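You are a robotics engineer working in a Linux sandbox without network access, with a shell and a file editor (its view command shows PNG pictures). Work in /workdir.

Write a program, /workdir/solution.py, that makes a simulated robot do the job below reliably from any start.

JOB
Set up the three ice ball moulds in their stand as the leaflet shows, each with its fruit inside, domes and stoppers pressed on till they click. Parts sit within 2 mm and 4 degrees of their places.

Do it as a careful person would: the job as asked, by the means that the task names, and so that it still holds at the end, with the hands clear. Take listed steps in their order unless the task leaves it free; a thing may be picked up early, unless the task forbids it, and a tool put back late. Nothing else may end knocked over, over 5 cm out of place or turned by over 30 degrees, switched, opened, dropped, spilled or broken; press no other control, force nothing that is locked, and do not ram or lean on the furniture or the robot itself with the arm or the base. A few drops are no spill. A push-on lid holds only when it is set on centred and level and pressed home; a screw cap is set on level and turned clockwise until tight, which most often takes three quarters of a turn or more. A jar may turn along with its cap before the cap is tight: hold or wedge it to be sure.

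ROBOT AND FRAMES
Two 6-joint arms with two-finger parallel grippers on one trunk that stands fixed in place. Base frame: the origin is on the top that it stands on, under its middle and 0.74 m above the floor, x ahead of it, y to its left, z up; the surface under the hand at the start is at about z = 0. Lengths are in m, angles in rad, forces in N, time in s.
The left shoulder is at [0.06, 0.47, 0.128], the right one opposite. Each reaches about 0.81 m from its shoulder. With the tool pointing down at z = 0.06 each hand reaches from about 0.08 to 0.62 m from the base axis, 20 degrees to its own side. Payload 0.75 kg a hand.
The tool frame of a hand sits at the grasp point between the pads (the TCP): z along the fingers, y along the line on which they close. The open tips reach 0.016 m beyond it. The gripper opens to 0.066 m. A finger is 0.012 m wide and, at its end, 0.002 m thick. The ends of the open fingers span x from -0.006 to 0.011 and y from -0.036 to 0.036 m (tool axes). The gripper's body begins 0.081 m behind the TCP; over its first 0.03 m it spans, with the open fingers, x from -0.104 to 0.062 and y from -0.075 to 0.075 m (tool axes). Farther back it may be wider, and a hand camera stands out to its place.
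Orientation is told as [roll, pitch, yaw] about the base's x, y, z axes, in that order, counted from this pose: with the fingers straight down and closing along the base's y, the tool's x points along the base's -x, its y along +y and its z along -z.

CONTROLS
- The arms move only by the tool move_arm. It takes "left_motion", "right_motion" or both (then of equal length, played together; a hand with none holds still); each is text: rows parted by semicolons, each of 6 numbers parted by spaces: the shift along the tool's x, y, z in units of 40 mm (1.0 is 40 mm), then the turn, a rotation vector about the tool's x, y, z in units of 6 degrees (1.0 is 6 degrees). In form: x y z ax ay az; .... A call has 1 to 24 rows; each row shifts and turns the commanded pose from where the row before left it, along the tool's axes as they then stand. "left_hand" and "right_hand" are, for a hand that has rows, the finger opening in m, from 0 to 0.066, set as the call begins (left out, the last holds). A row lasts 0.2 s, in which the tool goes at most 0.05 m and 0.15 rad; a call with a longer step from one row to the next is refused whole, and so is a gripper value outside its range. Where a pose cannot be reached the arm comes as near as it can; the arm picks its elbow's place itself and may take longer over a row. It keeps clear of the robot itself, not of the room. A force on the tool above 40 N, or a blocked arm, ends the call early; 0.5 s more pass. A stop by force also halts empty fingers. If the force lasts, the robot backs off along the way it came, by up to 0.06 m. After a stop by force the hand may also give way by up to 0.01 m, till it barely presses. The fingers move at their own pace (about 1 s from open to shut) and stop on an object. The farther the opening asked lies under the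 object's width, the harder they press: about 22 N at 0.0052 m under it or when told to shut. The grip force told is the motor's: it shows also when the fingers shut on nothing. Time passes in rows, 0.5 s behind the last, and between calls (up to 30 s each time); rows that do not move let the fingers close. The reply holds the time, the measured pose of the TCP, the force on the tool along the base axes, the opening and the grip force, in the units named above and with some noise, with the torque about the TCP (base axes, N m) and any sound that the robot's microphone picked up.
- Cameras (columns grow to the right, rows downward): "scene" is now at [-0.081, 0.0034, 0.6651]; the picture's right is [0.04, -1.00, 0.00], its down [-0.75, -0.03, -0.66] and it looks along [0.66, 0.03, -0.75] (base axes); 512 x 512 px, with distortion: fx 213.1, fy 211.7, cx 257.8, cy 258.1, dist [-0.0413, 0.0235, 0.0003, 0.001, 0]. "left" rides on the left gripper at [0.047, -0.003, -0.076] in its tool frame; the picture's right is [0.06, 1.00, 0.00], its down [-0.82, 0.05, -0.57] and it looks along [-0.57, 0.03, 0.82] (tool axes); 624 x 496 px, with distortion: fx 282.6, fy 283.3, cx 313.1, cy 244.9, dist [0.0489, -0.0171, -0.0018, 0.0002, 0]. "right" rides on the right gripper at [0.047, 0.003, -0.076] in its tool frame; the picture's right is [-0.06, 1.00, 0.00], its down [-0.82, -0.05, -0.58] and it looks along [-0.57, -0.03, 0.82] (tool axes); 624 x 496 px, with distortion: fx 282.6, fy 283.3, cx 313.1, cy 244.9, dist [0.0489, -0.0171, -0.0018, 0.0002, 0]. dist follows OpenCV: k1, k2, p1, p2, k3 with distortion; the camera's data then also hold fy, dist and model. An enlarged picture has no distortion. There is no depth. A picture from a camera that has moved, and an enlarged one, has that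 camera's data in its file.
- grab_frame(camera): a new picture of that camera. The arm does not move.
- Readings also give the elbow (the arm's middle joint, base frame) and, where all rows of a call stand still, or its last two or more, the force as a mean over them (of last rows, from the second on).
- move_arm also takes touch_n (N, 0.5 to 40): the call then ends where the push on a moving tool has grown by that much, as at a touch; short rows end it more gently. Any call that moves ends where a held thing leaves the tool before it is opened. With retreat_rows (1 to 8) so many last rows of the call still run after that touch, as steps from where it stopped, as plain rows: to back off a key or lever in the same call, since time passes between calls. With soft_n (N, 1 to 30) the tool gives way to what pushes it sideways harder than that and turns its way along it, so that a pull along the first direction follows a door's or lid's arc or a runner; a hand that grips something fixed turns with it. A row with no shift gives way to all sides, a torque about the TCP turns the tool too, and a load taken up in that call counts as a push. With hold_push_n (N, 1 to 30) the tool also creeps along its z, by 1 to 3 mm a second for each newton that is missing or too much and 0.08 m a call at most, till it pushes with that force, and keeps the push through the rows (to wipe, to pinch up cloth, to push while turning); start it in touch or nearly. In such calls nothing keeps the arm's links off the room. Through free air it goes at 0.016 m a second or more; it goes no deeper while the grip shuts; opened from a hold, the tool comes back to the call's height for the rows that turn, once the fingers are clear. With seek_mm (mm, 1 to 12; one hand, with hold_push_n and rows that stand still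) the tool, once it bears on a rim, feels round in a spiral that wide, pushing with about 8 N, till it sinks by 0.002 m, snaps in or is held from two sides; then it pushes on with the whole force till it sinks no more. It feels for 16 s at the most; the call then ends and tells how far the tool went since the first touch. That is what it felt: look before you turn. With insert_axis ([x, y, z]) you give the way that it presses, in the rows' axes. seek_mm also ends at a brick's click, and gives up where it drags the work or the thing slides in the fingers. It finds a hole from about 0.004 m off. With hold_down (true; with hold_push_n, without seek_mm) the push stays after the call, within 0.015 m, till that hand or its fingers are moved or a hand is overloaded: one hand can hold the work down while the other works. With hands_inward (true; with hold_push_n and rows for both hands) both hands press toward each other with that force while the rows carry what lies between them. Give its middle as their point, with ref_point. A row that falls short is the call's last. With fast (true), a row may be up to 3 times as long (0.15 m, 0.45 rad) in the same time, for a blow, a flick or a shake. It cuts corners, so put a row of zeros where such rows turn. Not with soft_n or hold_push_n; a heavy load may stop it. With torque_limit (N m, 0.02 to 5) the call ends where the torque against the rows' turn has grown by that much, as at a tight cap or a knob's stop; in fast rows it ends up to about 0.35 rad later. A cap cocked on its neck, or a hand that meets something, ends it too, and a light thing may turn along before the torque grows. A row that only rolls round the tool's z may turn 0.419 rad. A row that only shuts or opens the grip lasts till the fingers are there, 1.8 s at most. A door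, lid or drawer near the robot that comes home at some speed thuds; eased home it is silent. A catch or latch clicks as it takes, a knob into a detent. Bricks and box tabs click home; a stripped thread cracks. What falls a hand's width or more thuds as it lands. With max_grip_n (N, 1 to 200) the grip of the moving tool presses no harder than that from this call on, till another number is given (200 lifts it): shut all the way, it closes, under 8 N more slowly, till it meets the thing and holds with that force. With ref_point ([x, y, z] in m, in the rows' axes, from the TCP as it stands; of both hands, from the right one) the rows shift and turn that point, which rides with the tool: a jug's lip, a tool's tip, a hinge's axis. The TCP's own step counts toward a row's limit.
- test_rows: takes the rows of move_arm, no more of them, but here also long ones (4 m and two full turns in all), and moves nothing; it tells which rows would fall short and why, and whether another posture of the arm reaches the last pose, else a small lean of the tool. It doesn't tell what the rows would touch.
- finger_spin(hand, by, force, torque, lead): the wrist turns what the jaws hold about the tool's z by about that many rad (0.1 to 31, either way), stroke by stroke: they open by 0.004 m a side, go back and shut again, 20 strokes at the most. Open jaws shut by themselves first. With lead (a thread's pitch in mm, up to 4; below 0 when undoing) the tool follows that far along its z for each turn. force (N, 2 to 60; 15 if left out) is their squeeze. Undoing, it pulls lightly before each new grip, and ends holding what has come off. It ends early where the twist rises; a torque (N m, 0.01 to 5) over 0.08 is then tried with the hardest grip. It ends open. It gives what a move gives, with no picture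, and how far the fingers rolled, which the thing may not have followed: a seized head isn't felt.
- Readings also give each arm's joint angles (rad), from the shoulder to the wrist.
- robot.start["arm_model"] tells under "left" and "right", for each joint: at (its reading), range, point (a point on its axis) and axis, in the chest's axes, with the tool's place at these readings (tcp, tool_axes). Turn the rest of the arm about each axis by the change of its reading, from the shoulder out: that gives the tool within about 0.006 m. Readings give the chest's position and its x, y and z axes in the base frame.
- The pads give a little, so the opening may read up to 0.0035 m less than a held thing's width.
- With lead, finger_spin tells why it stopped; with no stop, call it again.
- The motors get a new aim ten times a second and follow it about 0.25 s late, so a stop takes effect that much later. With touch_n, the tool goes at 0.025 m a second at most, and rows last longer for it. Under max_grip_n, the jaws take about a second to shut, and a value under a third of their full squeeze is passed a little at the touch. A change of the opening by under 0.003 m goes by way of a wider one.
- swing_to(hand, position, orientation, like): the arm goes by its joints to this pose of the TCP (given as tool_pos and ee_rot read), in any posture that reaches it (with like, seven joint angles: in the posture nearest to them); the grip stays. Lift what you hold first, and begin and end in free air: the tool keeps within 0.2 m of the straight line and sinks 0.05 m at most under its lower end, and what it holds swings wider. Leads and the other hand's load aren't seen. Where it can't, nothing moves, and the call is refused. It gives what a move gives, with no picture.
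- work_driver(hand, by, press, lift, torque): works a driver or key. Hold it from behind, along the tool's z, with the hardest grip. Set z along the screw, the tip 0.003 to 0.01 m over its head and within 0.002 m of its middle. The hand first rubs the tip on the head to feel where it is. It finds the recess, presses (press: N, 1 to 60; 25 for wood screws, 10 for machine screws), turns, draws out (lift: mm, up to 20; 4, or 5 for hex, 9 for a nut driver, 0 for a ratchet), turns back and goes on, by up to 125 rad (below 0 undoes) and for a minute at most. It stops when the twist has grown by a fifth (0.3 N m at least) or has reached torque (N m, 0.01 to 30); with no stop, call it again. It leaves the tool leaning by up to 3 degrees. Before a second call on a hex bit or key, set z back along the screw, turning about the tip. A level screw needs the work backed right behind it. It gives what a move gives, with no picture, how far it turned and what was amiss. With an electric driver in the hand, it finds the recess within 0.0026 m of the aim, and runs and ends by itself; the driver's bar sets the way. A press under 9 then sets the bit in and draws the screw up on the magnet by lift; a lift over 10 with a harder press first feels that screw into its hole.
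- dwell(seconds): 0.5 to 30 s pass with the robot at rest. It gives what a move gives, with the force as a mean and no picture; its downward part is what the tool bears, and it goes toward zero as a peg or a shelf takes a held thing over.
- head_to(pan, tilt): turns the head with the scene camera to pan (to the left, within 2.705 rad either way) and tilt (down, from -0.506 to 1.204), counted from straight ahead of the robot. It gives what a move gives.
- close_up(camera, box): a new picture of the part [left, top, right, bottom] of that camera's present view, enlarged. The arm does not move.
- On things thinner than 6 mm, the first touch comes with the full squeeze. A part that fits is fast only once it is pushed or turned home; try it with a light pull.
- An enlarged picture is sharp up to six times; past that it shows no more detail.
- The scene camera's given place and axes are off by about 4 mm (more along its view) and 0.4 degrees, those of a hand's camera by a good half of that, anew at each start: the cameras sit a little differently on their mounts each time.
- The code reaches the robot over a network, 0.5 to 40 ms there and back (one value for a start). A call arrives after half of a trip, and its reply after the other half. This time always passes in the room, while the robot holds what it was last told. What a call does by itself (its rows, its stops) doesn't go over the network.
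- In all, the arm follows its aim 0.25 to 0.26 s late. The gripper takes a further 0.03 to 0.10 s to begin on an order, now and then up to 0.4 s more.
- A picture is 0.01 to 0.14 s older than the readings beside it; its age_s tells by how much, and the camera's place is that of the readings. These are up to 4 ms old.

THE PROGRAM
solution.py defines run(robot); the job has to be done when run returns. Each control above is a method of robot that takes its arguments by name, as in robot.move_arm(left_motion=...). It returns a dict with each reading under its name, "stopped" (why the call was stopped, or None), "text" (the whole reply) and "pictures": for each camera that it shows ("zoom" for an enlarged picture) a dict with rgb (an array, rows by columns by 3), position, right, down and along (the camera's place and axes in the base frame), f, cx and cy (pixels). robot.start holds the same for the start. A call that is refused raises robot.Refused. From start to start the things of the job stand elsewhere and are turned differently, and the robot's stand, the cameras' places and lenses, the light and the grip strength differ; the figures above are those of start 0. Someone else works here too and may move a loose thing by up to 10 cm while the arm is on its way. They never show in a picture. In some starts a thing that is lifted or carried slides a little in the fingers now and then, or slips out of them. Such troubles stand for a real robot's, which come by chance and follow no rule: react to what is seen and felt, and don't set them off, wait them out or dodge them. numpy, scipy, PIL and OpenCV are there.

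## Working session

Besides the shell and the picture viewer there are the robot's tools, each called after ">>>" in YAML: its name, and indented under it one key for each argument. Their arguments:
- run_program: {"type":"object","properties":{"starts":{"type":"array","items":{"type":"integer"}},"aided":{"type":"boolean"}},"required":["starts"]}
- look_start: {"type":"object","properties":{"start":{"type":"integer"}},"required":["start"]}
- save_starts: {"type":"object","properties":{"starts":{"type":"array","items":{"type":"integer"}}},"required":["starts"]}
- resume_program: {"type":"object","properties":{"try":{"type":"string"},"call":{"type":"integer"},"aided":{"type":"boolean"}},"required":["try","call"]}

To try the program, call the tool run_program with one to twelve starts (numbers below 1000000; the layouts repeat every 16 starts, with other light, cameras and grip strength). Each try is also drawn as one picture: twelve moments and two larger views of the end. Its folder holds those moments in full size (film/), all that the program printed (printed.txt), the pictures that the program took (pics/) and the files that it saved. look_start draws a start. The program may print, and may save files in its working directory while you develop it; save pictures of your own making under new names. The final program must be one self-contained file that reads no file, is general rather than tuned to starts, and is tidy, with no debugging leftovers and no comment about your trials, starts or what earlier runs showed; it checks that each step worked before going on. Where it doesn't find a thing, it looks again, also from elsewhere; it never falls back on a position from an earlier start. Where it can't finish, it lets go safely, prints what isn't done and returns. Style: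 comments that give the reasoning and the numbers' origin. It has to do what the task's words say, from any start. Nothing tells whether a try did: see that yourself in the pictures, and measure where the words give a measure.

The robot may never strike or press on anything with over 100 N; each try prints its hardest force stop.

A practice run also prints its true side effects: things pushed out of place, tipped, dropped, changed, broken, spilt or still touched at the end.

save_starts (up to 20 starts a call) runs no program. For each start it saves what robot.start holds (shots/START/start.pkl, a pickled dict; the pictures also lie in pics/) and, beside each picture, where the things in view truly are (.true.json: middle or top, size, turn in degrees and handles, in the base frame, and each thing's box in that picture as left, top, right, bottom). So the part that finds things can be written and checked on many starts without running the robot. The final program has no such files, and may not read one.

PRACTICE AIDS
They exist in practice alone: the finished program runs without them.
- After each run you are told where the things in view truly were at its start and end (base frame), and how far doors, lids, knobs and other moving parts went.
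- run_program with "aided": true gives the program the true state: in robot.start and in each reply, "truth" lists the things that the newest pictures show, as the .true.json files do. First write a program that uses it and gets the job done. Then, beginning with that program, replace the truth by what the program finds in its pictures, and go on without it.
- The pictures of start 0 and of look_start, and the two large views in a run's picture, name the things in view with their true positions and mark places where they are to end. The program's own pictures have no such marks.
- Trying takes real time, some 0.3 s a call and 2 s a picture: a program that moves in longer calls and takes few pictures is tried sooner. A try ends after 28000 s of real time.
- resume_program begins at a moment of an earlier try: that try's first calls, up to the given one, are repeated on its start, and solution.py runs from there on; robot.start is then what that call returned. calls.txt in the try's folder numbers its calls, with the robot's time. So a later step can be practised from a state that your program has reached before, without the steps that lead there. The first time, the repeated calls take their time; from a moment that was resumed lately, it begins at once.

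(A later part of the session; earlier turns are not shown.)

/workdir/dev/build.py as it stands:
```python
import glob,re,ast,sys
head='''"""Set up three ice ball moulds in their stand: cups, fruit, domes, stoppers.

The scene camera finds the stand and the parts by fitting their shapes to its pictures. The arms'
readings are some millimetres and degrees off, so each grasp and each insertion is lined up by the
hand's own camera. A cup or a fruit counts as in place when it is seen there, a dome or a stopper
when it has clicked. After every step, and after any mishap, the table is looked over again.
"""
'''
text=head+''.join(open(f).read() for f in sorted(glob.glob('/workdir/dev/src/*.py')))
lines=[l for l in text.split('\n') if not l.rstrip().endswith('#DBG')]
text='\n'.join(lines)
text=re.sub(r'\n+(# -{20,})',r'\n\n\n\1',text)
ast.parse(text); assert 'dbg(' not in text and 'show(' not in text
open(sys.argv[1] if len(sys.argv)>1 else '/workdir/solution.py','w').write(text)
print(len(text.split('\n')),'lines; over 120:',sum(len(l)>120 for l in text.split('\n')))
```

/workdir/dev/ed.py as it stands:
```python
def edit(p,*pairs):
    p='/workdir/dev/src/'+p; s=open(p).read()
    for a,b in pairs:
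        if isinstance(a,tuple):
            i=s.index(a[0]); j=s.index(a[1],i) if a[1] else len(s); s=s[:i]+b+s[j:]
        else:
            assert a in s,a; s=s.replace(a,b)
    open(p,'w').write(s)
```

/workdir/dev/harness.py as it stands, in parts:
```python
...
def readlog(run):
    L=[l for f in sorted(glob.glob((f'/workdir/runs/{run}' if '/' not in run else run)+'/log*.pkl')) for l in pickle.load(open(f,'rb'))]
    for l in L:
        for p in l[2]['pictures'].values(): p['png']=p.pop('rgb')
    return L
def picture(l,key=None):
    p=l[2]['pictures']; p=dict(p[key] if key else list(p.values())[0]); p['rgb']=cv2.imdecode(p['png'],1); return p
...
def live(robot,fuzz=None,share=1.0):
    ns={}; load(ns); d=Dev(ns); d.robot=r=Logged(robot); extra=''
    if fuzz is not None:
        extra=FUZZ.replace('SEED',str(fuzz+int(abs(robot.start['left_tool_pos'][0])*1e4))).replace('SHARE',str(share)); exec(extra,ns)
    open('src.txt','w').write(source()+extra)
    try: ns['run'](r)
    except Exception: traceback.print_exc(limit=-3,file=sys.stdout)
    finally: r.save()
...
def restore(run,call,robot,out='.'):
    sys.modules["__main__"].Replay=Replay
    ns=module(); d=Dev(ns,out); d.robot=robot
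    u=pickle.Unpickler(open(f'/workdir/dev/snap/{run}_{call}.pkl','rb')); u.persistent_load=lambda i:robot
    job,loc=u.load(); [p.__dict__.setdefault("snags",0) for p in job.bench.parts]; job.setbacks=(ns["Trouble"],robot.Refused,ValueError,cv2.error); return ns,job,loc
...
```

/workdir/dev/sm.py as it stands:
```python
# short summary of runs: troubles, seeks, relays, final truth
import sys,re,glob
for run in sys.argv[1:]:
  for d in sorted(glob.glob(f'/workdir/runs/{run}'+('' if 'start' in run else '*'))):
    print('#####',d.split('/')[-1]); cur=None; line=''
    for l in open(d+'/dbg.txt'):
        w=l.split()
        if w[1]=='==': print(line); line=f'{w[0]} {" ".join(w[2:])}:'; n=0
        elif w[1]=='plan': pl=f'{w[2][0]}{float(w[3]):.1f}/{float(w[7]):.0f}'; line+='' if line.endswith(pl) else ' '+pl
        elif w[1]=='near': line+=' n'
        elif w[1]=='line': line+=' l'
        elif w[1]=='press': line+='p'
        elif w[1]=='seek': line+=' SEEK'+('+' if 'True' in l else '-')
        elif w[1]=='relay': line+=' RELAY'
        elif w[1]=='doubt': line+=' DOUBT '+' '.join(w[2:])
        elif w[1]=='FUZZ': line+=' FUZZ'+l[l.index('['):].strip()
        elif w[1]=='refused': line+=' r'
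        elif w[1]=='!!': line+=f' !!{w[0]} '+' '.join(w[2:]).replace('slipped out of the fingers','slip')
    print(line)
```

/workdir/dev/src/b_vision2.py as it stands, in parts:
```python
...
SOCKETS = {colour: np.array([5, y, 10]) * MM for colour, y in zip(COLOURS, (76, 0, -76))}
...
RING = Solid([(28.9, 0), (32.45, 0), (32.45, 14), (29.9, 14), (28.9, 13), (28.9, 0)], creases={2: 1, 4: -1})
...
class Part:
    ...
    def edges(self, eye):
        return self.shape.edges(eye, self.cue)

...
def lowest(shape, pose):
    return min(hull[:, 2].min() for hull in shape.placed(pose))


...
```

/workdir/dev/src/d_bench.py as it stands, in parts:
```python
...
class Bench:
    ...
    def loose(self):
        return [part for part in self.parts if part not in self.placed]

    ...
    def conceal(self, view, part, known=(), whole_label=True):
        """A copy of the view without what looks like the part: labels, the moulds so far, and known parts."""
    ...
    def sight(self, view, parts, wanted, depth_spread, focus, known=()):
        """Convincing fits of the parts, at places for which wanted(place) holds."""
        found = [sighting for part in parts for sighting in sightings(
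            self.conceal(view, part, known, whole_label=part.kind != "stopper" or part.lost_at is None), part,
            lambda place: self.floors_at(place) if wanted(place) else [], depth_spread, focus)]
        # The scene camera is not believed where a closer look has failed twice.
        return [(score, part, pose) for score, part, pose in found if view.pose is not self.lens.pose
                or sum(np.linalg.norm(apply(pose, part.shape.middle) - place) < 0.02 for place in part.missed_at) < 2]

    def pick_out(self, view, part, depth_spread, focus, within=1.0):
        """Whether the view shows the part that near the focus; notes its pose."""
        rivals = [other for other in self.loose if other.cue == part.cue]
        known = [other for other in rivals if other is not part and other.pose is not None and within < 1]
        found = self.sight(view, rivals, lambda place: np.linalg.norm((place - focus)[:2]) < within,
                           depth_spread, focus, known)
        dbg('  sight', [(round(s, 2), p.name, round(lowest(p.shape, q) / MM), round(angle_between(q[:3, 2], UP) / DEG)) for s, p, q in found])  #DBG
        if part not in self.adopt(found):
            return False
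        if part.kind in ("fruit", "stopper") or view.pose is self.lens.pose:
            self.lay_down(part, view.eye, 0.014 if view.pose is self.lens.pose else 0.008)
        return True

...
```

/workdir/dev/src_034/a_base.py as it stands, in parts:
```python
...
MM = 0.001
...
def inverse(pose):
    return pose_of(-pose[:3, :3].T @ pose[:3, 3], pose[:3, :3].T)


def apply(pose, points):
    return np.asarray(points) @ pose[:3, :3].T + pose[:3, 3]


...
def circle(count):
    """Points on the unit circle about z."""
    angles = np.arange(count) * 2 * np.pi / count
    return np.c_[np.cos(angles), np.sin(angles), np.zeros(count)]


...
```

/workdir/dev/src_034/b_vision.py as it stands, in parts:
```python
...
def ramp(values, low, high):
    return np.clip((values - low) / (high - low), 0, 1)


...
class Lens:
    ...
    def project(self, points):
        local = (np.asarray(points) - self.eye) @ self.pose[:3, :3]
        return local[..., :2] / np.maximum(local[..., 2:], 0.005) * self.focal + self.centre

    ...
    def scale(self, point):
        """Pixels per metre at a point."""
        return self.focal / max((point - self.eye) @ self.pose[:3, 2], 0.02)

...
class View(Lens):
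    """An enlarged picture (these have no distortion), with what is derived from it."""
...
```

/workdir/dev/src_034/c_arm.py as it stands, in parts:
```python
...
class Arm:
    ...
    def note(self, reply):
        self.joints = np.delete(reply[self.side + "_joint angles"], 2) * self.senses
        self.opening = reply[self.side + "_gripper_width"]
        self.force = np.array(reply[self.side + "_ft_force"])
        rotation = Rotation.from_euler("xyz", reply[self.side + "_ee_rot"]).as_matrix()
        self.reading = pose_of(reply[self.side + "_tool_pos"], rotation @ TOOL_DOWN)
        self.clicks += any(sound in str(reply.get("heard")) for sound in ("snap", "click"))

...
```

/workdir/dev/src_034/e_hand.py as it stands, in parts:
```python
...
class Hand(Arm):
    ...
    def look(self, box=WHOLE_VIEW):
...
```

```bash
cd /workdir/dev; mkdir -p /tmp/rp; cat > x9.py <<'EOF'
import harness, numpy as np, sys, time, cv2
class R:
    class Refused(Exception): pass
    log=[0]
L=harness.readlog('036_start327')
ns,job,loc=harness.restore('036_start327',596,R,'/tmp/rp'); globals().update(ns)
bench=job.bench; part=bench.loose[0]; print(part.name,part.lost_at); ims=[]
true=[t for t in L[566][2]['truth'] if 'stopper' in t['name'] and t['centre'][2]<0.05][0]; print(true)
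ns['dbg']=lambda *a:print(*a)
for n in range(557,720):
    l=L[n]
    if l[0]!='close_up': continue
    p=harness.picture(l); cam=l[1]['camera']
    if cam=='scene': v=View(p,bench.lens.pose)
    else:
        hand=job.hands[cam=='right']; hand.note(next(L[k][2] for k in range(n,0,-1) if L[k][0]=='move_arm'))
        hand.robot=type('X',(),{'close_up':staticmethod(lambda **k:{'pictures':{'zoom':p}})}); v=hand.look()
    px=v.project(np.array(true['centre']))
    if (px<10).any() or (px>v.size-10).any() or v.hidden[int(px[1]),int(px[0])] or len(ims)>=18: continue
    part.pose=None; part.missed_at=[]; ok=bench.pick_out(v,part,0.008,np.array(true['centre'])*[1,1,0])
    print(n,cam,ok and ((part.middle-true['centre'])*1000).round(1))
    h=0.035*v.scale(np.array(true['centre'])); k=110/h; M=np.array([[k,0,110-k*px[0]],[0,k,110-k*px[1]]]); c=bench.conceal(v,part,(),False)
    im=cv2.warpAffine(np.clip(v.rgb*(1-0.4*c.hidden[...,None]),0,255).astype(np.uint8)[...,::-1].copy(),M,(220,220))
    if ok:
        for g in part.edges(apply(inverse(part.pose),v.eye)):
            for q in v.project(apply(part.pose,g.points)): cv2.circle(im,tuple(int(x) for x in (M@np.r_[q,1])*8),8,(0,255,255),-1,cv2.LINE_AA,3)
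    cv2.putText(im,str(n),(2,14),0,0.5,(0,0,0),1); ims.append(im)
while len(ims)%6: ims.append(0*ims[0])
cv2.imwrite('/workdir/view/p.png',np.vstack([np.hstack(ims[i:i+6]) for i in range(0,len(ims),6)]))
EOF
python3 x9.py | cut -c1-170 | paste - - | cut -c1-220
```

```text
teal stopper [ 0.27572204 -0.02592725  0.12913187]	{'name': 'mould stopper', 'centre': [0.239, -0.022, 0.022], 'size': [0.018, 0.018, 0.023], 'yaw': 13.0, 'tilt': 0, 'foot_top_z': [0.01, 0.033]}
  sight [(np.float64(1.19), 'teal stopper', 6, 2), (np.float64(1.2), 'teal stopper', 18, 1), (np.float64(1.22), 'teal stopper', 38, 0)]	560 scene [-12.5  -3.8  27.3]
  sight [(np.float64(1.15), 'teal stopper', 14, 2), (np.float64(1.18), 'teal stopper', 23, 1), (np.float64(1.17), 'teal stopper', 36, 2)]	563 scene [ 0.7 -5.7  0.5]
  sight [(np.float64(1.21), 'teal stopper', 7, 0), (np.float64(1.21), 'teal stopper', 8, 0), (np.float64(1.17), 'teal stopper', 29, 0)]	566 right [ 1.1 -4.7  0.5]
  sight [(np.float64(1.2), 'teal stopper', 13, 2), (np.float64(1.22), 'teal stopper', 22, 1), (np.float64(1.21), 'teal stopper', 36, 0)]	568 scene [ 0.8 -5.7  0.5]
  sight [(np.float64(1.18), 'teal stopper', 12, 1), (np.float64(1.2), 'teal stopper', 22, 1), (np.float64(1.2), 'teal stopper', 35, 2)]	569 scene [ 0.9 -5.7  0.5]
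  sight [(np.float64(1.16), 'teal stopper', 10, 0), (np.float64(1.19), 'teal stopper', 22, 1), (np.float64(1.2), 'teal stopper', 37, 0)]	570 scene [-12.8  -4.2  26.9]
  sight [(np.float64(1.24), 'teal stopper', 7, 1), (np.float64(1.23), 'teal stopper', 8, 1), (np.float64(1.17), 'teal stopper', 49, 179)]	589 right [ 1.3 -4.1  0.5]
  sight [(np.float64(1.16), 'teal stopper', 5, 0), (np.float64(1.18), 'teal stopper', 9, 0), (np.float64(1.19), 'teal stopper', 41, 180)]	592 right [ 3.9 -9.7 30.3]
  sight [(np.float64(1.1), 'teal stopper', 9, 0), (np.float64(1.17), 'teal stopper', 22, 106), (np.float64(1.11), 'teal stopper', 29, 94)]	596 left [ 1.9  2.4 10.9]
  sight [(np.float64(1.17), 'teal stopper', 6, 0), (np.float64(1.16), 'teal stopper', 9, 0), (np.float64(1.16), 'teal stopper', 34, 99)]	602 left [ 1.9 -3.7  0.5]
  sight [(np.float64(1.18), 'teal stopper', 6, 0), (np.float64(1.17), 'teal stopper', 8, 0), (np.float64(1.17), 'teal stopper', 36, 100)]	608 left [ 2.  -2.8  0.5]
  sight [(np.float64(1.23), 'teal stopper', 4, 1), (np.float64(1.27), 'teal stopper', 15, 0), (np.float64(1.23), 'teal stopper', 38, 0)]	612 right [ 2.5 -4.1  0.5]
  sight [(np.float64(1.16), 'teal stopper', 9, 85), (np.float64(1.18), 'teal stopper', 17, 90), (np.float64(1.23), 'teal stopper', 42, 90)]	620 right [-22.9 -18.7  28.7]
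  sight [(np.float64(1.16), 'teal stopper', 1, 0), (np.float64(1.19), 'teal stopper', 20, 86), (np.float64(1.11), 'teal stopper', 39, 90)]	624 left [-8.6  3.2  6.8]
  sight [(np.float64(0.91), 'teal stopper', 6, 90), (np.float64(1.17), 'teal stopper', 7, 90), (np.float64(1.22), 'teal stopper', 16, 100), (np.float64(1.23), 'teal stopp	654 left [-15.5  40.2  23.1]
  sight [(np.float64(1.2), 'teal stopper', 6, 2), (np.float64(1.2), 'teal stopper', 18, 2), (np.float64(1.22), 'teal stopper', 38, 0)]	661 scene [-12.6  -3.8  27.4]
  sight [(np.float64(1.17), 'teal stopper', 14, 2), (np.float64(1.18), 'teal stopper', 24, 1), (np.float64(1.16), 'teal stopper', 37, 0)]	664 scene [ 0.7 -5.7  0.5]
  sight [(np.float64(1.18), 'teal stopper', 12, 1), (np.float64(1.2), 'teal stopper', 22, 1), (np.float64(1.19), 'teal stopper', 35, 1)]	670 scene [ 0.9 -5.8  0.5]
```

View /workdir/view/p.png

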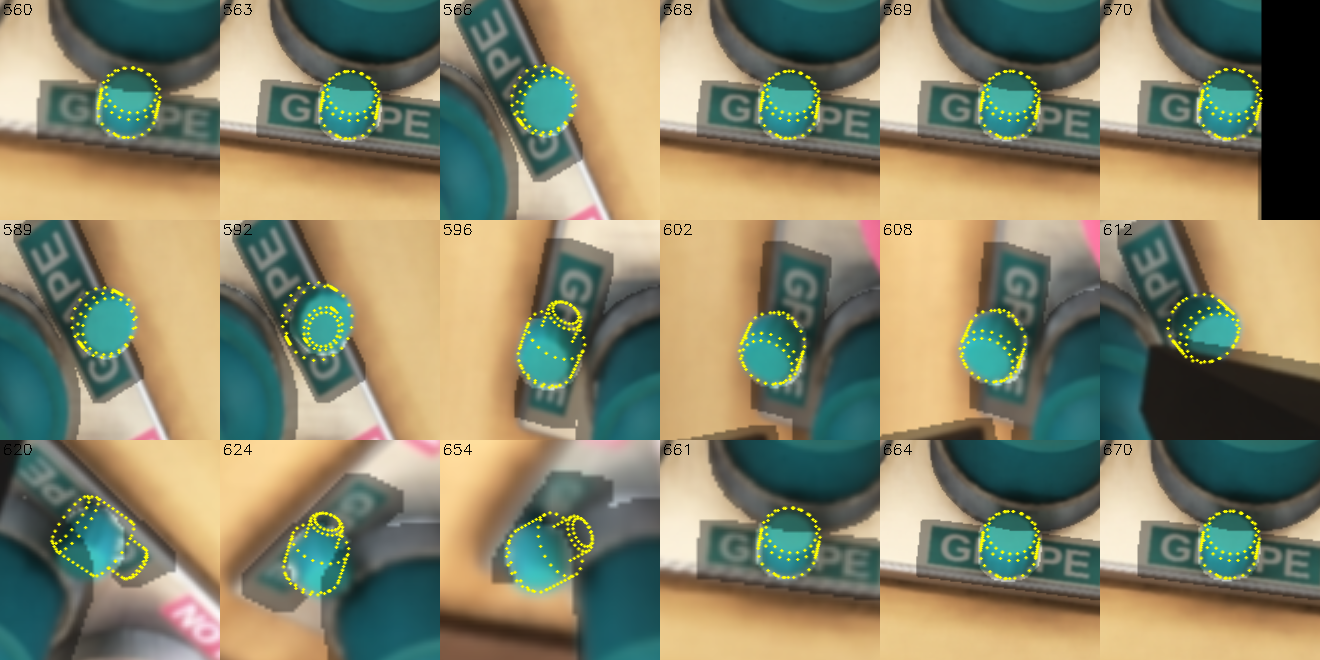

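```bash
cd /workdir/dev; cat > /tmp/e.py <<'EOF'
from ed import edit
edit('d_bench.py',
(("        # The scene camera is not believed where","    def pick_out"),
'''        # The scene camera is not believed where a closer look has failed twice.
        return [(score - self.doubt_of_height(part, pose), part, pose) for score, part, pose in found
                if view.pose is not self.lens.pose
                or sum(np.linalg.norm(apply(pose, part.shape.middle) - place) < 0.02 for place in part.missed_at) < 2]

    def doubt_of_height(self, part, pose):
        """What comes off the score of a fit that lies high: a little over a socket, more over nothing."""
        middle = apply(inverse(self.stand) @ pose, part.shape.middle)
        over_socket = min(np.linalg.norm((middle - socket)[:2]) for socket in SOCKETS.values()) < RING.radius + 5 * MM
        return (0.04 if over_socket else 0.12) * ramp(lowest(part.shape, pose), 16 * MM, 26 * MM)

'''))
EOF
PYTHONPATH=. python3 /tmp/e.py; python3 x9.py | grep -v sight | cut -c1-170 | paste - - - | cut -c1-220
```

```text
teal stopper [ 0.27572204 -0.02592725  0.12913187]	{'name': 'mould stopper', 'centre': [0.239, -0.022, 0.022], 'size': [0.018, 0.018, 0.023], 'yaw': 13.0, 'tilt': 0, 'foot_top_z': [0.01, 0.033]}	560 scene [ 1.1 -5.6  0.5
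563 scene [ 0.7 -5.7  0.5]	566 right [ 1.1 -4.7  0.5]	568 scene [ 0.7 -5.6  0.5]
569 scene [ 0.7 -5.7  0.5]	570 scene [ 0.6 -5.6  0.5]	589 right [ 1.3 -4.1  0.5]
592 right [ 1.1 -4.9  0.5]	596 left [ 0.8 -4.8  0.5]	602 left [ 1.9 -3.7  0.5]
608 left [ 2.  -2.8  0.5]	612 right [ 2.5 -4.1  0.5]	620 right [ 1.1 -7.5 -2.4]
624 left [ 5.1 -9.9 -9. ]	654 left [-4.1 -4.8 -0.9]	661 scene [ 1.1 -5.6  0.5]
664 scene [ 0.7 -5.7  0.5]	670 scene [ 0.7 -5.7  0.5]	
```

```bash
cd /workdir; cat > dev/fuzz.py <<'EOF'
import sys; sys.path.insert(0,'/workdir/dev')
import harness
def run(robot): harness.live(robot, fuzz=77, share=0.4)
EOF
cp dev/fuzz.py solution.py
```

```text
(no output)
```

>>> run_program:
  starts: [300,301,314,327,335,337,341,345]
  aided: true

```text
start 300: the program ran to its end; ended at 938 s after 638 calls; force stops 0; side effects: none; picture: runs/037_start300/film.png
truly, at the start (base frame, m): mould cup middle [0.431, 0.405, 0.029], turned 103.0 degrees; cherry middle [0.253, 0.404, 0.022], turned -100.0 degrees; mould cup middle [0.417, 0.254, 0.029], turned -67.0 degrees; melon ball middle [0.357, 0.102, 0.012], turned 89.0 degrees; mould cup middle [0.232, 0.482, 0.018], turned -114.0 degrees; green grape middle [0.172, 0.236, 0.01], turned -168.0 degrees; mould dome middle [0.202, -0.374, 0.026], turned 158.0 degrees; mould stopper middle [0.438, -0.334, 0.012], turned 75.0 degrees; mould dome middle [0.174, -0.065, 0.021], turned 55.0 degrees; mould stopper middle [0.345, -0.387, 0.009], turned 11.0 degrees; mould dome middle [0.346, -0.174, 0.032], turned -95.0 degrees; mould stopper middle [0.43, -0.036, 0.012], turned -36.0 degrees; dome board middle [0.306, -0.256, 0.01], turned -78.0 degrees; ice mould stand middle [0.28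, 0.05, 0.012], turned -90.0 degrees; ice ball moulds leaflet middle [0.596, 0.063, 0.133], turned -94.0 degrees; fruit board middle [0.339, 0.339, 0.007], turned -88.0 degrees
truly, at the end (base frame, m): mould cup middle [0.285, 0.126, 0.028], turned 60.0 degrees; mould cup middle [0.285, 0.049, 0.028], turned -97.0 degrees; melon ball middle [0.285, 0.049, 0.028], turned 60.0 degrees; mould cup middle [0.285, -0.026, 0.028], turned -18.0 degrees; mould dome middle [0.285, 0.126, 0.06], turned -177.0 degrees; mould stopper middle [0.285, 0.126, 0.083], turned 150.0 degrees; mould dome middle [0.285, 0.049, 0.06], turned 86.0 degrees; mould stopper middle [0.285, 0.049, 0.083], turned 45.0 degrees; mould dome middle [0.285, -0.026, 0.06], turned -151.0 degrees; mould stopper middle [0.285, -0.026, 0.083], turned -45.0 degrees; fruit board middle [0.339, 0.339, 0.007], turned -88.0 degrees; dome board middle [0.306, -0.256, 0.01], turned -78.0 degrees; checked tea towel middle [0.267, 0.699, 0.019], its own corners [[0.354, 0.665, 0.01], [0.28, 0.741, 0.001], [0.174, 0.782, 0.001], [0.284, 0.634, 0.042]], 20% lying open; cocktail napkin middle [0.105, 0.698, 0.015], its own corners [[0.082, 0.72, 0.004], [0.071, 0.82, 0.001], [0.094, 0.636, 0.033], [0.187, 0.652, 0.001]], 32% lying open
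Looking again: the blue cup slipped out of the fingers.
Looking again: the teal cup slipped out of the fingers.
Looking again: the cherry slipped out of the fingers.
Looking again: the grape slipped out of the fingers.
Looking again: the blue dome slipped out of the fingers.
Looking again: the teal dome slipped out of the fingers.
Looking again: the teal stopper slipped out of the fingers.
All three moulds are set up.

start 301: the program ran to its end; ended at 931 s after 620 calls; force stops 0; side effects: none; picture: runs/037_start301/film.png
truly, at the start (base frame, m): mould cup middle [0.38, 0.241, 0.029], turned 159.0 degrees; cherry middle [0.438, 0.181, 0.011], turned 179.0 degrees; mould cup middle [0.476, 0.323, 0.023], turned 33.0 degrees; melon ball middle [0.259, 0.444, 0.023], turned 120.0 degrees; mould cup middle [0.39, 0.057, 0.018], turned 17.0 degrees; green grape middle [0.299, 0.367, 0.021], turned 19.0 degrees; mould dome middle [0.399, -0.382, 0.022], turned 105.0 degrees; mould stopper middle [0.39, -0.069, 0.012], turned 79.0 degrees; mould dome middle [0.176, -0.054, 0.021], turned 177.0 degrees; mould stopper middle [0.41, -0.217, 0.009], turned 79.0 degrees; mould dome middle [0.207, -0.39, 0.021], turned 38.0 degrees; mould stopper middle [0.291, -0.342, 0.023], turned -135.0 degrees; fruit board middle [0.35, 0.331, 0.007], turned -93.0 degrees; dome board middle [0.289, -0.245, 0.01], turned -92.0 degrees; ice mould stand middle [0.28, 0.05, 0.012], turned -90.0 degrees; ice ball moulds leaflet middle [0.588, 0.034, 0.133], turned -86.0 degrees
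truly, at the end (base frame, m): mould cup middle [0.285, 0.126, 0.028], turned 86.0 degrees; cherry middle [0.285, 0.126, 0.027], turned -169.0 degrees; mould cup middle [0.286, 0.05, 0.028], turned -32.0 degrees; melon ball middle [0.286, 0.05, 0.028], turned 60.0 degrees; mould cup middle [0.285, -0.026, 0.028], turned -12.0 degrees; green grape middle [0.285, -0.026, 0.026], turned 18.0 degrees; mould dome middle [0.285, 0.126, 0.06], turned -33.0 degrees; mould stopper middle [0.285, 0.126, 0.083], turned 79.0 degrees; mould dome middle [0.286, 0.05, 0.06], turned -147.0 degrees; mould stopper middle [0.286, 0.05, 0.083], turned 44.0 degrees; mould dome middle [0.285, -0.026, 0.06], turned 78.0 degrees; mould stopper middle [0.285, -0.026, 0.083], turned -106.0 degrees; fruit board middle [0.35, 0.331, 0.007], turned -93.0 degrees; dome board middle [0.289, -0.245, 0.01], turned -92.0 degrees; checked tea towel middle [0.267, 0.7, 0.019], its own corners [[0.354, 0.665, 0.01], [0.28, 0.741, 0.001], [0.174, 0.782, 0.001], [0.284, 0.634, 0.042]], 20% lying open; cocktail napkin middle [0.105, 0.698, 0.015], its own corners [[0.082, 0.72, 0.004], [0.071, 0.82, 0.001], [0.094, 0.636, 0.033], [0.187, 0.652, 0.001]], 32% lying open
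Looking again: the blue cup is not where it was seen.
Looking again: the pink cup slipped out of the fingers.
Looking again: the blue dome slipped out of the fingers.
Looking again: the pink dome slipped out of the fingers.
Looking again: the pink stopper does not come true over its seat.
All three moulds are set up.

start 314: the program ran to its end; ended at 856 s after 583 calls; force stops 0; side effects: none; picture: runs/037_start314/film.png
truly, at the start (base frame, m): mould cup middle [0.4, 0.343, 0.024], turned 78.0 degrees; cherry middle [0.345, 0.178, 0.011], turned 77.0 degrees; mould cup middle [0.282, 0.328, 0.029], turned 26.0 degrees; melon ball middle [0.175, 0.401, 0.023], turned -13.0 degrees; mould cup middle [0.136, 0.277, 0.018], turned 25.0 degrees; green grape middle [0.358, 0.47, 0.01], turned 96.0 degrees; mould dome middle [0.124, -0.194, 0.021], turned -49.0 degrees; mould stopper middle [0.362, -0.266, 0.023], turned 136.0 degrees; mould dome middle [0.346, -0.198, 0.032], turned -87.0 degrees; mould stopper middle [0.19, -0.26, 0.023], turned -70.0 degrees; mould dome middle [0.375, 0.055, 0.021], turned -168.0 degrees; mould stopper middle [0.122, -0.098, 0.012], turned 64.0 degrees; ice mould stand middle [0.23, 0.05, 0.012], turned -90.0 degrees; fruit board middle [0.275, 0.318, 0.007], turned -90.0 degrees; dome board middle [0.275, -0.218, 0.01], turned -90.0 degrees; ice ball moulds leaflet middle [0.552, 0.083, 0.133], turned -92.0 degrees
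truly, at the end (base frame, m): mould cup middle [0.235, 0.126, 0.028], turned 31.0 degrees; cherry middle [0.235, 0.126, 0.027], turned 170.0 degrees; mould cup middle [0.236, 0.05, 0.028], turned 86.0 degrees; mould cup middle [0.235, -0.026, 0.028], turned 43.0 degrees; green grape middle [0.235, -0.026, 0.026], turned 52.0 degrees; mould dome middle [0.235, 0.126, 0.06], turned 25.0 degrees; mould stopper middle [0.235, 0.126, 0.083], turned -149.0 degrees; mould dome middle [0.236, 0.05, 0.06], turned -57.0 degrees; mould stopper middle [0.236, 0.05, 0.083], turned -38.0 degrees; mould dome middle [0.235, -0.026, 0.06], turned 161.0 degrees; mould stopper middle [0.235, -0.026, 0.083], turned 3.0 degrees; fruit board middle [0.275, 0.318, 0.007], turned -90.0 degrees; dome board middle [0.275, -0.218, 0.01], turned -90.0 degrees; checked tea towel middle [0.217, 0.7, 0.019], its own corners [[0.304, 0.665, 0.01], [0.23, 0.741, 0.001], [0.124, 0.782, 0.001], [0.234, 0.634, 0.042]], 20% lying open; ice ball moulds leaflet middle [0.552, 0.083, 0.133], turned -92.0 degrees
Looking again: the blue cup slipped out of the fingers.
Looking again: the pink cup slipped out of the fingers.
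Looking again: the teal cup slipped out of the fingers.
Looking again: the melon ball slipped out of the fingers.
Looking again: the grape slipped out of the fingers.
Looking again: the blue dome slipped out of the fingers.
Looking again: the pink stopper slipped out of the fingers.
All three moulds are set up.

start 327: the program ran to its end; ended at 917 s after 649 calls; force stops 0; side effects: none; picture: runs/037_start327/film.png
truly, at the start (base frame, m): mould cup middle [0.339, 0.295, 0.029], turned -151.0 degrees; cherry middle [0.256, 0.328, 0.022], turned 8.0 degrees; mould cup middle [0.4, 0.067, 0.018], turned 42.0 degrees; melon ball middle [0.178, 0.299, 0.012], turned 101.0 degrees; mould cup middle [0.233, 0.449, 0.024], turned 145.0 degrees; green grape middle [0.331, 0.472, 0.01], turned -83.0 degrees; mould dome middle [0.411, -0.364, 0.021], turned 95.0 degrees; mould stopper middle [0.446, -0.123, 0.009], turned -86.0 degrees; mould dome middle [0.456, -0.279, 0.021], turned 162.0 degrees; mould stopper middle [0.356, -0.367, 0.012], turned -33.0 degrees; mould dome middle [0.341, -0.261, 0.032], turned 41.0 degrees; mould stopper middle [0.189, -0.03, 0.012], turned 32.0 degrees; dome board middle [0.325, -0.218, 0.01], turned -90.0 degrees; ice mould stand middle [0.28, 0.05, 0.012], turned -90.0 degrees; fruit board middle [0.319, 0.311, 0.007], turned -93.0 degrees; ice ball moulds leaflet middle [0.583, 0.022, 0.133], turned -85.0 degrees
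truly, at the end (base frame, m): mould cup middle [0.285, 0.126, 0.028], turned 178.0 degrees; cherry middle [0.286, 0.126, 0.027], turned -12.0 degrees; mould cup middle [0.286, 0.05, 0.028], turned 57.0 degrees; mould cup middle [0.285, -0.026, 0.028], turned 87.0 degrees; green grape middle [0.284, -0.027, 0.026], turned -160.0 degrees; mould dome middle [0.285, 0.126, 0.06], turned 117.0 degrees; mould stopper middle [0.285, 0.126, 0.083], turned -45.0 degrees; mould dome middle [0.286, 0.05, 0.06], turned -154.0 degrees; mould stopper middle [0.286, 0.05, 0.083], turned 105.0 degrees; mould dome middle [0.285, -0.026, 0.06], turned 53.0 degrees; mould stopper middle [0.285, -0.026, 0.083], turned -76.0 degrees; fruit board middle [0.319, 0.311, 0.007], turned -93.0 degrees; dome board middle [0.325, -0.218, 0.01], turned -90.0 degrees; checked tea towel middle [0.267, 0.7, 0.019], its own corners [[0.354, 0.665, 0.01], [0.28, 0.741, 0.001], [0.174, 0.782, 0.001], [0.284, 0.634, 0.042]], 20% lying open; cocktail napkin middle [0.105, 0.698, 0.015], its own corners [[0.082, 0.72, 0.004], [0.071, 0.82, 0.001], [0.094, 0.636, 0.033], [0.187, 0.652, 0.001]], 32% lying open
Looking again: the teal cup slipped out of the fingers.
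Looking again: the teal cup slipped out of the fingers.
Looking again: the melon ball slipped out of the fingers.
Looking again: the blue dome slipped out of the fingers.
Looking again: the pink stopper slipped out of the fingers.
Looking again: the teal stopper slipped out of the fingers.
All three moulds are set up.

start 335: the program ran to its end; ended at 900 s after 622 calls; force stops 0; side effects: none; picture: runs/037_start335/film.png
truly, at the start (base frame, m): mould cup middle [0.222, 0.33, 0.029], turned 171.0 degrees; cherry middle [0.296, 0.369, 0.022], turned -35.0 degrees; mould cup middle [0.318, 0.22, 0.029], turned -61.0 degrees; melon ball middle [0.172, 0.125, 0.012], turned -159.0 degrees; mould cup middle [0.439, 0.444, 0.018], turned -28.0 degrees; green grape middle [0.171, 0.194, 0.01], turned -22.0 degrees; mould dome middle [0.345, -0.301, 0.032], turned 170.0 degrees; mould stopper middle [0.36, 0.02, 0.012], turned -128.0 degrees; mould dome middle [0.405, -0.115, 0.032], turned -2.0 degrees; mould stopper middle [0.206, -0.277, 0.012], turned 23.0 degrees; mould dome middle [0.288, -0.384, 0.021], turned -5.0 degrees; mould stopper middle [0.322, -0.106, 0.023], turned -124.0 degrees; ice mould stand middle [0.28, 0.05, 0.012], turned -90.0 degrees; dome board middle [0.335, -0.216, 0.01], turned -86.0 degrees; ice ball moulds leaflet middle [0.602, 0.027, 0.133], turned -93.0 degrees; fruit board middle [0.316, 0.315, 0.007], turned -94.0 degrees
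truly, at the end (base frame, m): mould cup middle [0.285, 0.127, 0.028], turned 124.0 degrees; mould cup middle [0.285, 0.051, 0.028], turned -60.0 degrees; mould cup middle [0.285, -0.026, 0.028], turned -138.0 degrees; mould dome middle [0.285, 0.127, 0.06], turned -124.0 degrees; mould stopper middle [0.285, 0.127, 0.083], turned 47.0 degrees; mould dome middle [0.285, 0.051, 0.06], turned 13.0 degrees; mould stopper middle [0.285, 0.051, 0.083], turned 72.0 degrees; mould dome middle [0.285, -0.026, 0.06], turned -29.0 degrees; mould stopper middle [0.285, -0.026, 0.083], turned -139.0 degrees; fruit board middle [0.316, 0.315, 0.007], turned -94.0 degrees; dome board middle [0.335, -0.216, 0.01], turned -86.0 degrees; checked tea towel middle [0.267, 0.699, 0.019], its own corners [[0.354, 0.665, 0.01], [0.28, 0.741, 0.001], [0.174, 0.782, 0.001], [0.284, 0.634, 0.042]], 20% lying open; cocktail napkin middle [0.105, 0.698, 0.015], its own corners [[0.082, 0.72, 0.004], [0.071, 0.82, 0.001], [0.094, 0.636, 0.033], [0.187, 0.652, 0.001]], 32% lying open
Looking again: the melon ball slipped out of the fingers.
Looking again: the teal dome slipped out of the fingers.
Looking again: the blue stopper slipped out of the fingers.
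Looking again: the pink stopper slipped out of the fingers.
All three moulds are set up.

start 337: the program ran to its end; ended at 679 s after 502 calls; force stops 0; side effects: none; picture: runs/037_start337/film.png
truly, at the start (base frame, m): mould cup middle [0.42, -0.02, 0.018], turned 41.0 degrees; cherry middle [0.231, 0.393, 0.022], turned 87.0 degrees; mould cup middle [0.174, 0.079, 0.018], turned 179.0 degrees; melon ball middle [0.371, 0.286, 0.023], turned -85.0 degrees; mould cup middle [0.425, 0.178, 0.018], turned 73.0 degrees; green grape middle [0.315, 0.462, 0.01], turned -151.0 degrees; mould dome middle [0.301, -0.377, 0.021], turned 46.0 degrees; mould stopper middle [0.417, -0.291, 0.023], turned -34.0 degrees; mould dome middle [0.403, 0.089, 0.021], turned -72.0 degrees; mould stopper middle [0.186, -0.043, 0.012], turned 123.0 degrees; mould dome middle [0.324, -0.23, 0.032], turned 173.0 degrees; mould stopper middle [0.432, -0.087, 0.012], turned 162.0 degrees; ice mould stand middle [0.28, 0.05, 0.012], turned -90.0 degrees; dome board middle [0.323, -0.204, 0.01], turned -92.0 degrees; ice ball moulds leaflet middle [0.578, 0.046, 0.133], turned -89.0 degrees; fruit board middle [0.325, 0.318, 0.007], turned -90.0 degrees
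truly, at the end (base frame, m): mould cup middle [0.286, 0.126, 0.028], turned 41.0 degrees; mould cup middle [0.286, 0.049, 0.028], turned -164.0 degrees; melon ball middle [0.286, 0.049, 0.028], turned -115.0 degrees; mould cup middle [0.285, -0.026, 0.028], turned 123.0 degrees; mould dome middle [0.286, 0.126, 0.06], turned 140.0 degrees; mould stopper middle [0.286, 0.126, 0.083], turned 58.0 degrees; mould dome middle [0.286, 0.049, 0.06], turned -57.0 degrees; mould stopper middle [0.286, 0.049, 0.083], turned 105.0 degrees; mould dome middle [0.285, -0.026, 0.06], turned -174.0 degrees; mould stopper middle [0.285, -0.026, 0.083], turned 163.0 degrees; fruit board middle [0.325, 0.318, 0.007], turned -90.0 degrees; dome board middle [0.323, -0.204, 0.01], turned -92.0 degrees; checked tea towel middle [0.267, 0.699, 0.019], its own corners [[0.354, 0.665, 0.01], [0.28, 0.741, 0.001], [0.174, 0.782, 0.001], [0.284, 0.634, 0.042]], 20% lying open; cocktail napkin middle [0.105, 0.698, 0.015], its own corners [[0.082, 0.72, 0.004], [0.071, 0.82, 0.001], [0.094, 0.636, 0.033], [0.187, 0.652, 0.001]], 32% lying open
Looking again: the blue cup slipped out of the fingers.
Looking again: the teal cup slipped out of the fingers.
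Looking again: the blue dome slipped out of the fingers.
Looking again: the teal dome slipped out of the fingers.
All three moulds are set up.

start 341: the program ran to its end; ended at 846 s after 554 calls; force stops 0; side effects: none; picture: runs/037_start341/film.png
truly, at the start (base frame, m): mould cup middle [0.207, 0.253, 0.023], turned -145.0 degrees; cherry middle [0.239, 0.36, 0.022], turned -9.0 degrees; mould cup middle [0.272, 0.473, 0.018], turned -34.0 degrees; melon ball middle [0.202, 0.104, 0.012], turned 73.0 degrees; mould cup middle [0.315, 0.231, 0.029], turned 144.0 degrees; green grape middle [0.183, 0.17, 0.01], turned 103.0 degrees; mould dome middle [0.4, -0.364, 0.028], turned -151.0 degrees; mould stopper middle [0.241, -0.11, 0.012], turned 43.0 degrees; mould dome middle [0.407, -0.236, 0.032], turned 63.0 degrees; mould stopper middle [0.193, -0.017, 0.012], turned 166.0 degrees; mould dome middle [0.207, -0.219, 0.021], turned 64.0 degrees; mould stopper middle [0.366, 0.062, 0.012], turned 79.0 degrees; ice mould stand middle [0.28, 0.05, 0.012], turned -90.0 degrees; fruit board middle [0.336, 0.308, 0.007], turned -93.0 degrees; dome board middle [0.341, -0.238, 0.01], turned -93.0 degrees; ice ball moulds leaflet middle [0.613, 0.082, 0.133], turned -90.0 degrees
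truly, at the end (base frame, m): mould cup middle [0.286, 0.125, 0.028], turned -127.0 degrees; cherry middle [0.286, 0.125, 0.027], turned -32.0 degrees; mould cup middle [0.285, 0.049, 0.028], turned -144.0 degrees; mould cup middle [0.286, -0.026, 0.028], turned 100.0 degrees; mould dome middle [0.286, 0.125, 0.06], turned 2.0 degrees; mould stopper middle [0.286, 0.125, 0.083], turned 42.0 degrees; mould dome middle [0.285, 0.049, 0.06], turned 79.0 degrees; mould stopper middle [0.285, 0.049, 0.083], turned 121.0 degrees; mould dome middle [0.286, -0.026, 0.06], turned 63.0 degrees; mould stopper middle [0.286, -0.026, 0.083], turned 137.0 degrees; fruit board middle [0.337, 0.308, 0.007], turned -93.0 degrees; dome board middle [0.341, -0.238, 0.01], turned -93.0 degrees; checked tea towel middle [0.267, 0.7, 0.019], its own corners [[0.354, 0.665, 0.01], [0.28, 0.741, 0.001], [0.174, 0.782, 0.001], [0.284, 0.634, 0.042]], 20% lying open; cocktail napkin middle [0.105, 0.698, 0.015], its own corners [[0.082, 0.72, 0.004], [0.071, 0.82, 0.001], [0.094, 0.636, 0.033], [0.187, 0.652, 0.001]], 32% lying open; ice mould stand middle [0.281, 0.05, 0.012], turned -90.0 degrees
Looking again: the blue cup slipped out of the fingers.
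Looking again: the cherry slipped out of the fingers.
Looking again: the melon ball slipped out of the fingers.
Looking again: the blue dome slipped out of the fingers.
Looking again: the blue stopper does not go in.
All three moulds are set up.

start 345: the program ran to its end; ended at 667 s after 481 calls; force stops 0; side effects: none; picture: runs/037_start345/film.png
truly, at the start (base frame, m): mould cup middle [0.202, 0.414, 0.024], turned -157.0 degrees; cherry middle [0.187, 0.202, 0.011], turned -145.0 degrees; mould cup middle [0.398, 0.13, 0.018], turned 77.0 degrees; melon ball middle [0.286, 0.27, 0.023], turned -61.0 degrees; mould cup middle [0.42, 0.354, 0.029], turned -114.0 degrees; green grape middle [0.404, 0.459, 0.01], turned -17.0 degrees; mould dome middle [0.354, -0.361, 0.028], turned 92.0 degrees; mould stopper middle [0.27, -0.137, 0.023], turned -92.0 degrees; mould dome middle [0.167, -0.336, 0.026], turned 142.0 degrees; mould stopper middle [0.45, -0.326, 0.012], turned 10.0 degrees; mould dome middle [0.175, -0.158, 0.027], turned 54.0 degrees; mould stopper middle [0.414, -0.032, 0.012], turned -90.0 degrees; dome board middle [0.291, -0.232, 0.01], turned -93.0 degrees; ice mould stand middle [0.28, 0.05, 0.012], turned -90.0 degrees; fruit board middle [0.325, 0.312, 0.007], turned -90.0 degrees; ice ball moulds leaflet middle [0.582, 0.054, 0.133], turned -89.0 degrees
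truly, at the end (base frame, m): mould cup middle [0.285, 0.126, 0.028], turned 160.0 degrees; mould cup middle [0.285, 0.05, 0.028], turned -163.0 degrees; melon ball middle [0.286, 0.051, 0.028], turned -18.0 degrees; mould cup middle [0.285, -0.025, 0.028], turned 156.0 degrees; green grape middle [0.285, -0.026, 0.026], turned -61.0 degrees; mould dome middle [0.285, 0.126, 0.06], turned -118.0 degrees; mould stopper middle [0.285, 0.126, 0.083], turned 63.0 degrees; mould dome middle [0.285, 0.05, 0.06], turned -57.0 degrees; mould stopper middle [0.285, 0.05, 0.083], turned 69.0 degrees; mould dome middle [0.285, -0.025, 0.06], turned -52.0 degrees; mould stopper middle [0.285, -0.025, 0.083], turned -90.0 degrees; fruit board middle [0.325, 0.312, 0.007], turned -90.0 degrees; dome board middle [0.291, -0.232, 0.01], turned -93.0 degrees; checked tea towel middle [0.267, 0.699, 0.019], its own corners [[0.354, 0.665, 0.01], [0.28, 0.741, 0.001], [0.174, 0.782, 0.001], [0.284, 0.634, 0.042]], 20% lying open; cocktail napkin middle [0.105, 0.698, 0.015], its own corners [[0.082, 0.72, 0.004], [0.071, 0.82, 0.001], [0.094, 0.636, 0.033], [0.187, 0.652, 0.001]], 32% lying open
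Looking again: the teal cup slipped out of the fingers.
Looking again: the cherry slipped out of the fingers.
Looking again: the melon ball slipped out of the fingers.
Looking again: the grape slipped out of the fingers.
Looking again: the blue stopper slipped out of the fingers.
All three moulds are set up.
```

```bash
cd /workdir; python3 dev/build.py /tmp/built.py; python3 dev/lint.py; wc -l /tmp/built.py; python3 dev/sm.py 037 | head -120
```

```text
2253 lines; over 120: 0
undefined set()
2252 /tmp/built.py
##### 037_start300

34 blue cup: l0.5/0 n l FUZZ[288.4 120.2 62.4] !!56 the blue cup slip
62 blue cup:
70 pink cup: l0.5/0 l0.6/0 n l l l lpppp
102 teal cup: l0.8/0 n FUZZ[327.1 16.5 97.7] !!118 the teal cup slip
125 teal cup: l7.2/80 l6.7/80 n RELAY
156 teal cup: l0.7/0 l0.8/0 n l lppppp
186 cherry: l0.8/0 n n FUZZ[273.6 381.9 62.3] !!203 the cherry slip
210 cherry: l0.8/0 n l l
236 melon ball: l0.5/0 n n l l
264 grape: l1.3/0 n l l FUZZ[283.0 -29.1 70.4] !!284 the grape slip
291 grape:
299 blue dome: r1.4/20 n n FUZZ[334.3 -93.5 100.3] !!316 the blue dome slip
323 blue dome: l9.3/90 l7.7/90 n n RELAY
355 blue dome: l0.0/0 n l l lppp
384 pink dome: l0.2/10 n l lppp
411 teal dome: r0.0/0 n l FUZZ[296.5 -30.1 109.5] !!429 the teal dome slip
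436 teal dome: r0.6/10 l l l lppp
469 blue stopper: r2.1/20 n l l l lpp SEEK+
503 pink stopper: r6.4/40 r5.6/40 n l l l lppp
541 teal stopper: r0.5/10 n n l FUZZ[293.2 -34.1 124.0] !!561 the teal stopper slip
568 teal stopper: l18.3/100 l15.2/100 n n RELAY
601 teal stopper: r7.0/50 r5.5/50 n n l l lppp
##### 037_start301

34 blue cup: l0.5/0 !!40 the blue cup is not where it was seen
44 blue cup: l0.5/0 n l l lpppp
74 pink cup: l0.7/10 l0.8/0 n FUZZ[437.8 303.0 83.4] !!89 the pink cup slip
96 pink cup: l0.5/0 l0.6/0 n l lpp SEEK+
126 teal cup: l0.7/0 n l lpp SEEK+
155 cherry: l1.0/0 n l l
182 melon ball: l0.5/0 n l l
209 grape: l1.4/0 n l l
236 blue dome: r1.6/20 n FUZZ[371.4 46.2 99.9] !!252 the blue dome slip
259 blue dome: r7.2/80 r6.5/80 n n n RELAY
293 blue dome: l0.0/0 n n l lpp SEEK+
324 pink dome: l0.0/0 l0.1/0 n FUZZ[261.6 43.4 111.9] !!339 the pink dome slip
346 pink dome: l8.5/100 l7.5/100 n r RELAY
375 pink dome: l0.0/0 n l lppp SEEK+
405 teal dome: r0.0/0 n l lpp SEEK+
435 blue stopper: l1.3/20 l1.2/20 n n l lppp
464 pink stopper: r10.9/90 r10.5/90 n RELAY
490 pink stopper: l6.9/50 l5.4/50 n n l l l l l l l !!525 the pink stopper does not come true over its seat RELAY
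540 pink stopper: l6.7/50 l8.0/50 n n l l l l l lppp
583 teal stopper: r0.3/0 n l l l l l l lppp
##### 037_start314

34 blue cup: l0.7/0 n FUZZ[129.1 176.1 66.9] !!53 the blue cup slip
59 blue cup: l0.5/0 n l lpppp
87 pink cup: l0.5/0 n FUZZ[268.4 107.3 98.7] !!102 the pink cup slip
109 pink cup: l1.3/10 l6.1/70 l5.9/70 n RELAY
137 pink cup: l0.6/0 n l lpppp
165 teal cup: l0.6/0 n FUZZ[241.9 203.9 75.6] !!180 the teal cup slip
187 teal cup: l0.8/10 n l lpppp
217 cherry: l1.1/0 l1.0/0 n l l
243 melon ball: r r l0.7/10 n FUZZ[262.6 41.4 87.9] !!261 the melon ball slip
268 melon ball: r1.0/10 n n l l
302 grape: l1.2/0 n FUZZ[223.4 -31.6 95.0] !!319 the grape slip
326 grape:
334 blue dome: r1.2/20 n FUZZ[204.4 22.9 111.9] !!350 the blue dome slip
357 blue dome: r8.4/100 r7.8/100 n RELAY
383 blue dome: l0.0/0 n l l l lpp SEEK+
416 pink dome: r0.2/10 n l lpp
442 teal dome: l0.1/0 n l lpp
468 blue stopper: r1.4/20 n n l l lpp
499 pink stopper: r0.6/10 n n FUZZ[148.3 -70.4 64.3] !!516 the pink stopper slip
523 pink stopper: l0.5/0 n l l l lpppp
555 teal stopper: r0.3/0 n l lpppp
##### 037_start327

34 blue cup: l0.5/0 n l lpppp
65 pink cup: l0.6/0 n l lpppp
94 pink cup:
102 teal cup: r r l0.8/10 n n !!119 the teal cup slip
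126 teal cup: l0.7/10 l0.8/10 n FUZZ[377.3 208.8 63.6] !!141 the teal cup slip
148 teal cup: l0.7/10 n l lppppp
177 cherry: l0.8/0 n l l l
205 melon ball: l0.6/0 n FUZZ[190.9 291.6 57.3] !!220 the melon ball slip
227 melon ball: l0.6/0 n l l
253 grape: l1.3/0 n l l
280 blue dome: r1.9/20 n l FUZZ[294.5 114.0 108.4] !!299 the blue dome slip
306 blue dome: l0.9/20 l lpp
334 pink dome: r0.3/10 n l l lppp
364 teal dome: r0.0/0 n l lppp SEEK+
394 blue stopper: r11.5/90 r10.7/90 n n n RELAY
426 blue stopper: r6.5/50 r5.9/50 n n l l l lpp SEEK+
465 pink stopper: r3.7/40 r1.1/10 r1.0/10 n l FUZZ[287.8 40.4 121.4] !!488 the pink stopper slip
497 pink stopper: l12.8/160 l12.3/160 n RELAY
527 pink stopper: l11.0/90 l10.4/90 n n RELAY
555 pink stopper: l6.6/50 l5.5/50 n n l lpp SEEK+
591 teal stopper: r0.3/0 n n n FUZZ[238.4 -24.8 119.5] !!610 the teal stopper slip
617 teal stopper: r0.4/0 n l lppp
##### 037_start335

35 blue cup: l0.5/0 n l lpppp
66 pink cup: l0.5/0 n l l lpppp
96 teal cup: l0.7/0 n l l lpppp
127 cherry: l0.8/0 n l l
153 melon ball: l0.5/0 n FUZZ[174.7 114.1 54.1] !!168 the melon ball slip
175 melon ball: l0.5/0 n l l
201 grape: l1.3/0 n l l
227 blue dome: r1.7/20 n n l l lp SEEK- SEEK+
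262 pink dome: r0.3/10 n l l lpp
290 teal dome: r0.0/0 n l FUZZ[292.1 -32.0 105.5] !!309 the teal dome slip
316 teal dome: r0.4/10 l l l lpp SEEK+
351 blue stopper: l0.4/0 n n l l l FUZZ[282.9 119.7 115.5] !!375 the blue stopper slip
382 blue stopper: l12.4/160 l12.3/160 n RELAY
411 blue stopper: r7.1/50 r5.6/50 n n l l lpp SEEK- SEEK- l l l l lppp SEEK- SEEK- l lpp SEEK- SEEK+
488 pink stopper: r0.6/10 n l l FUZZ[297.5 43.5 128.2] !!509 the pink stopper slip
516 pink stopper: l11.7/100 l10.6/100 n n RELAY
548 pink stopper: l7.0/50 l5.5/50 n n n n l l l l l lppp
595 teal stopper: r0.3/0 n l lppp
##### 037_start337

34 blue cup: l1.4/20 n l l lp FUZZ[292.6 123.5 54.9] !!59 the blue cup slip
65 blue cup:
73 pink cup: l0.5/0 n n l lppp SEEK+
105 teal cup: l0.8/0 n n l FUZZ[286.8 -30.7 74.1] !!125 the teal cup slip DOUBT pink cup
133 pink cup:
```

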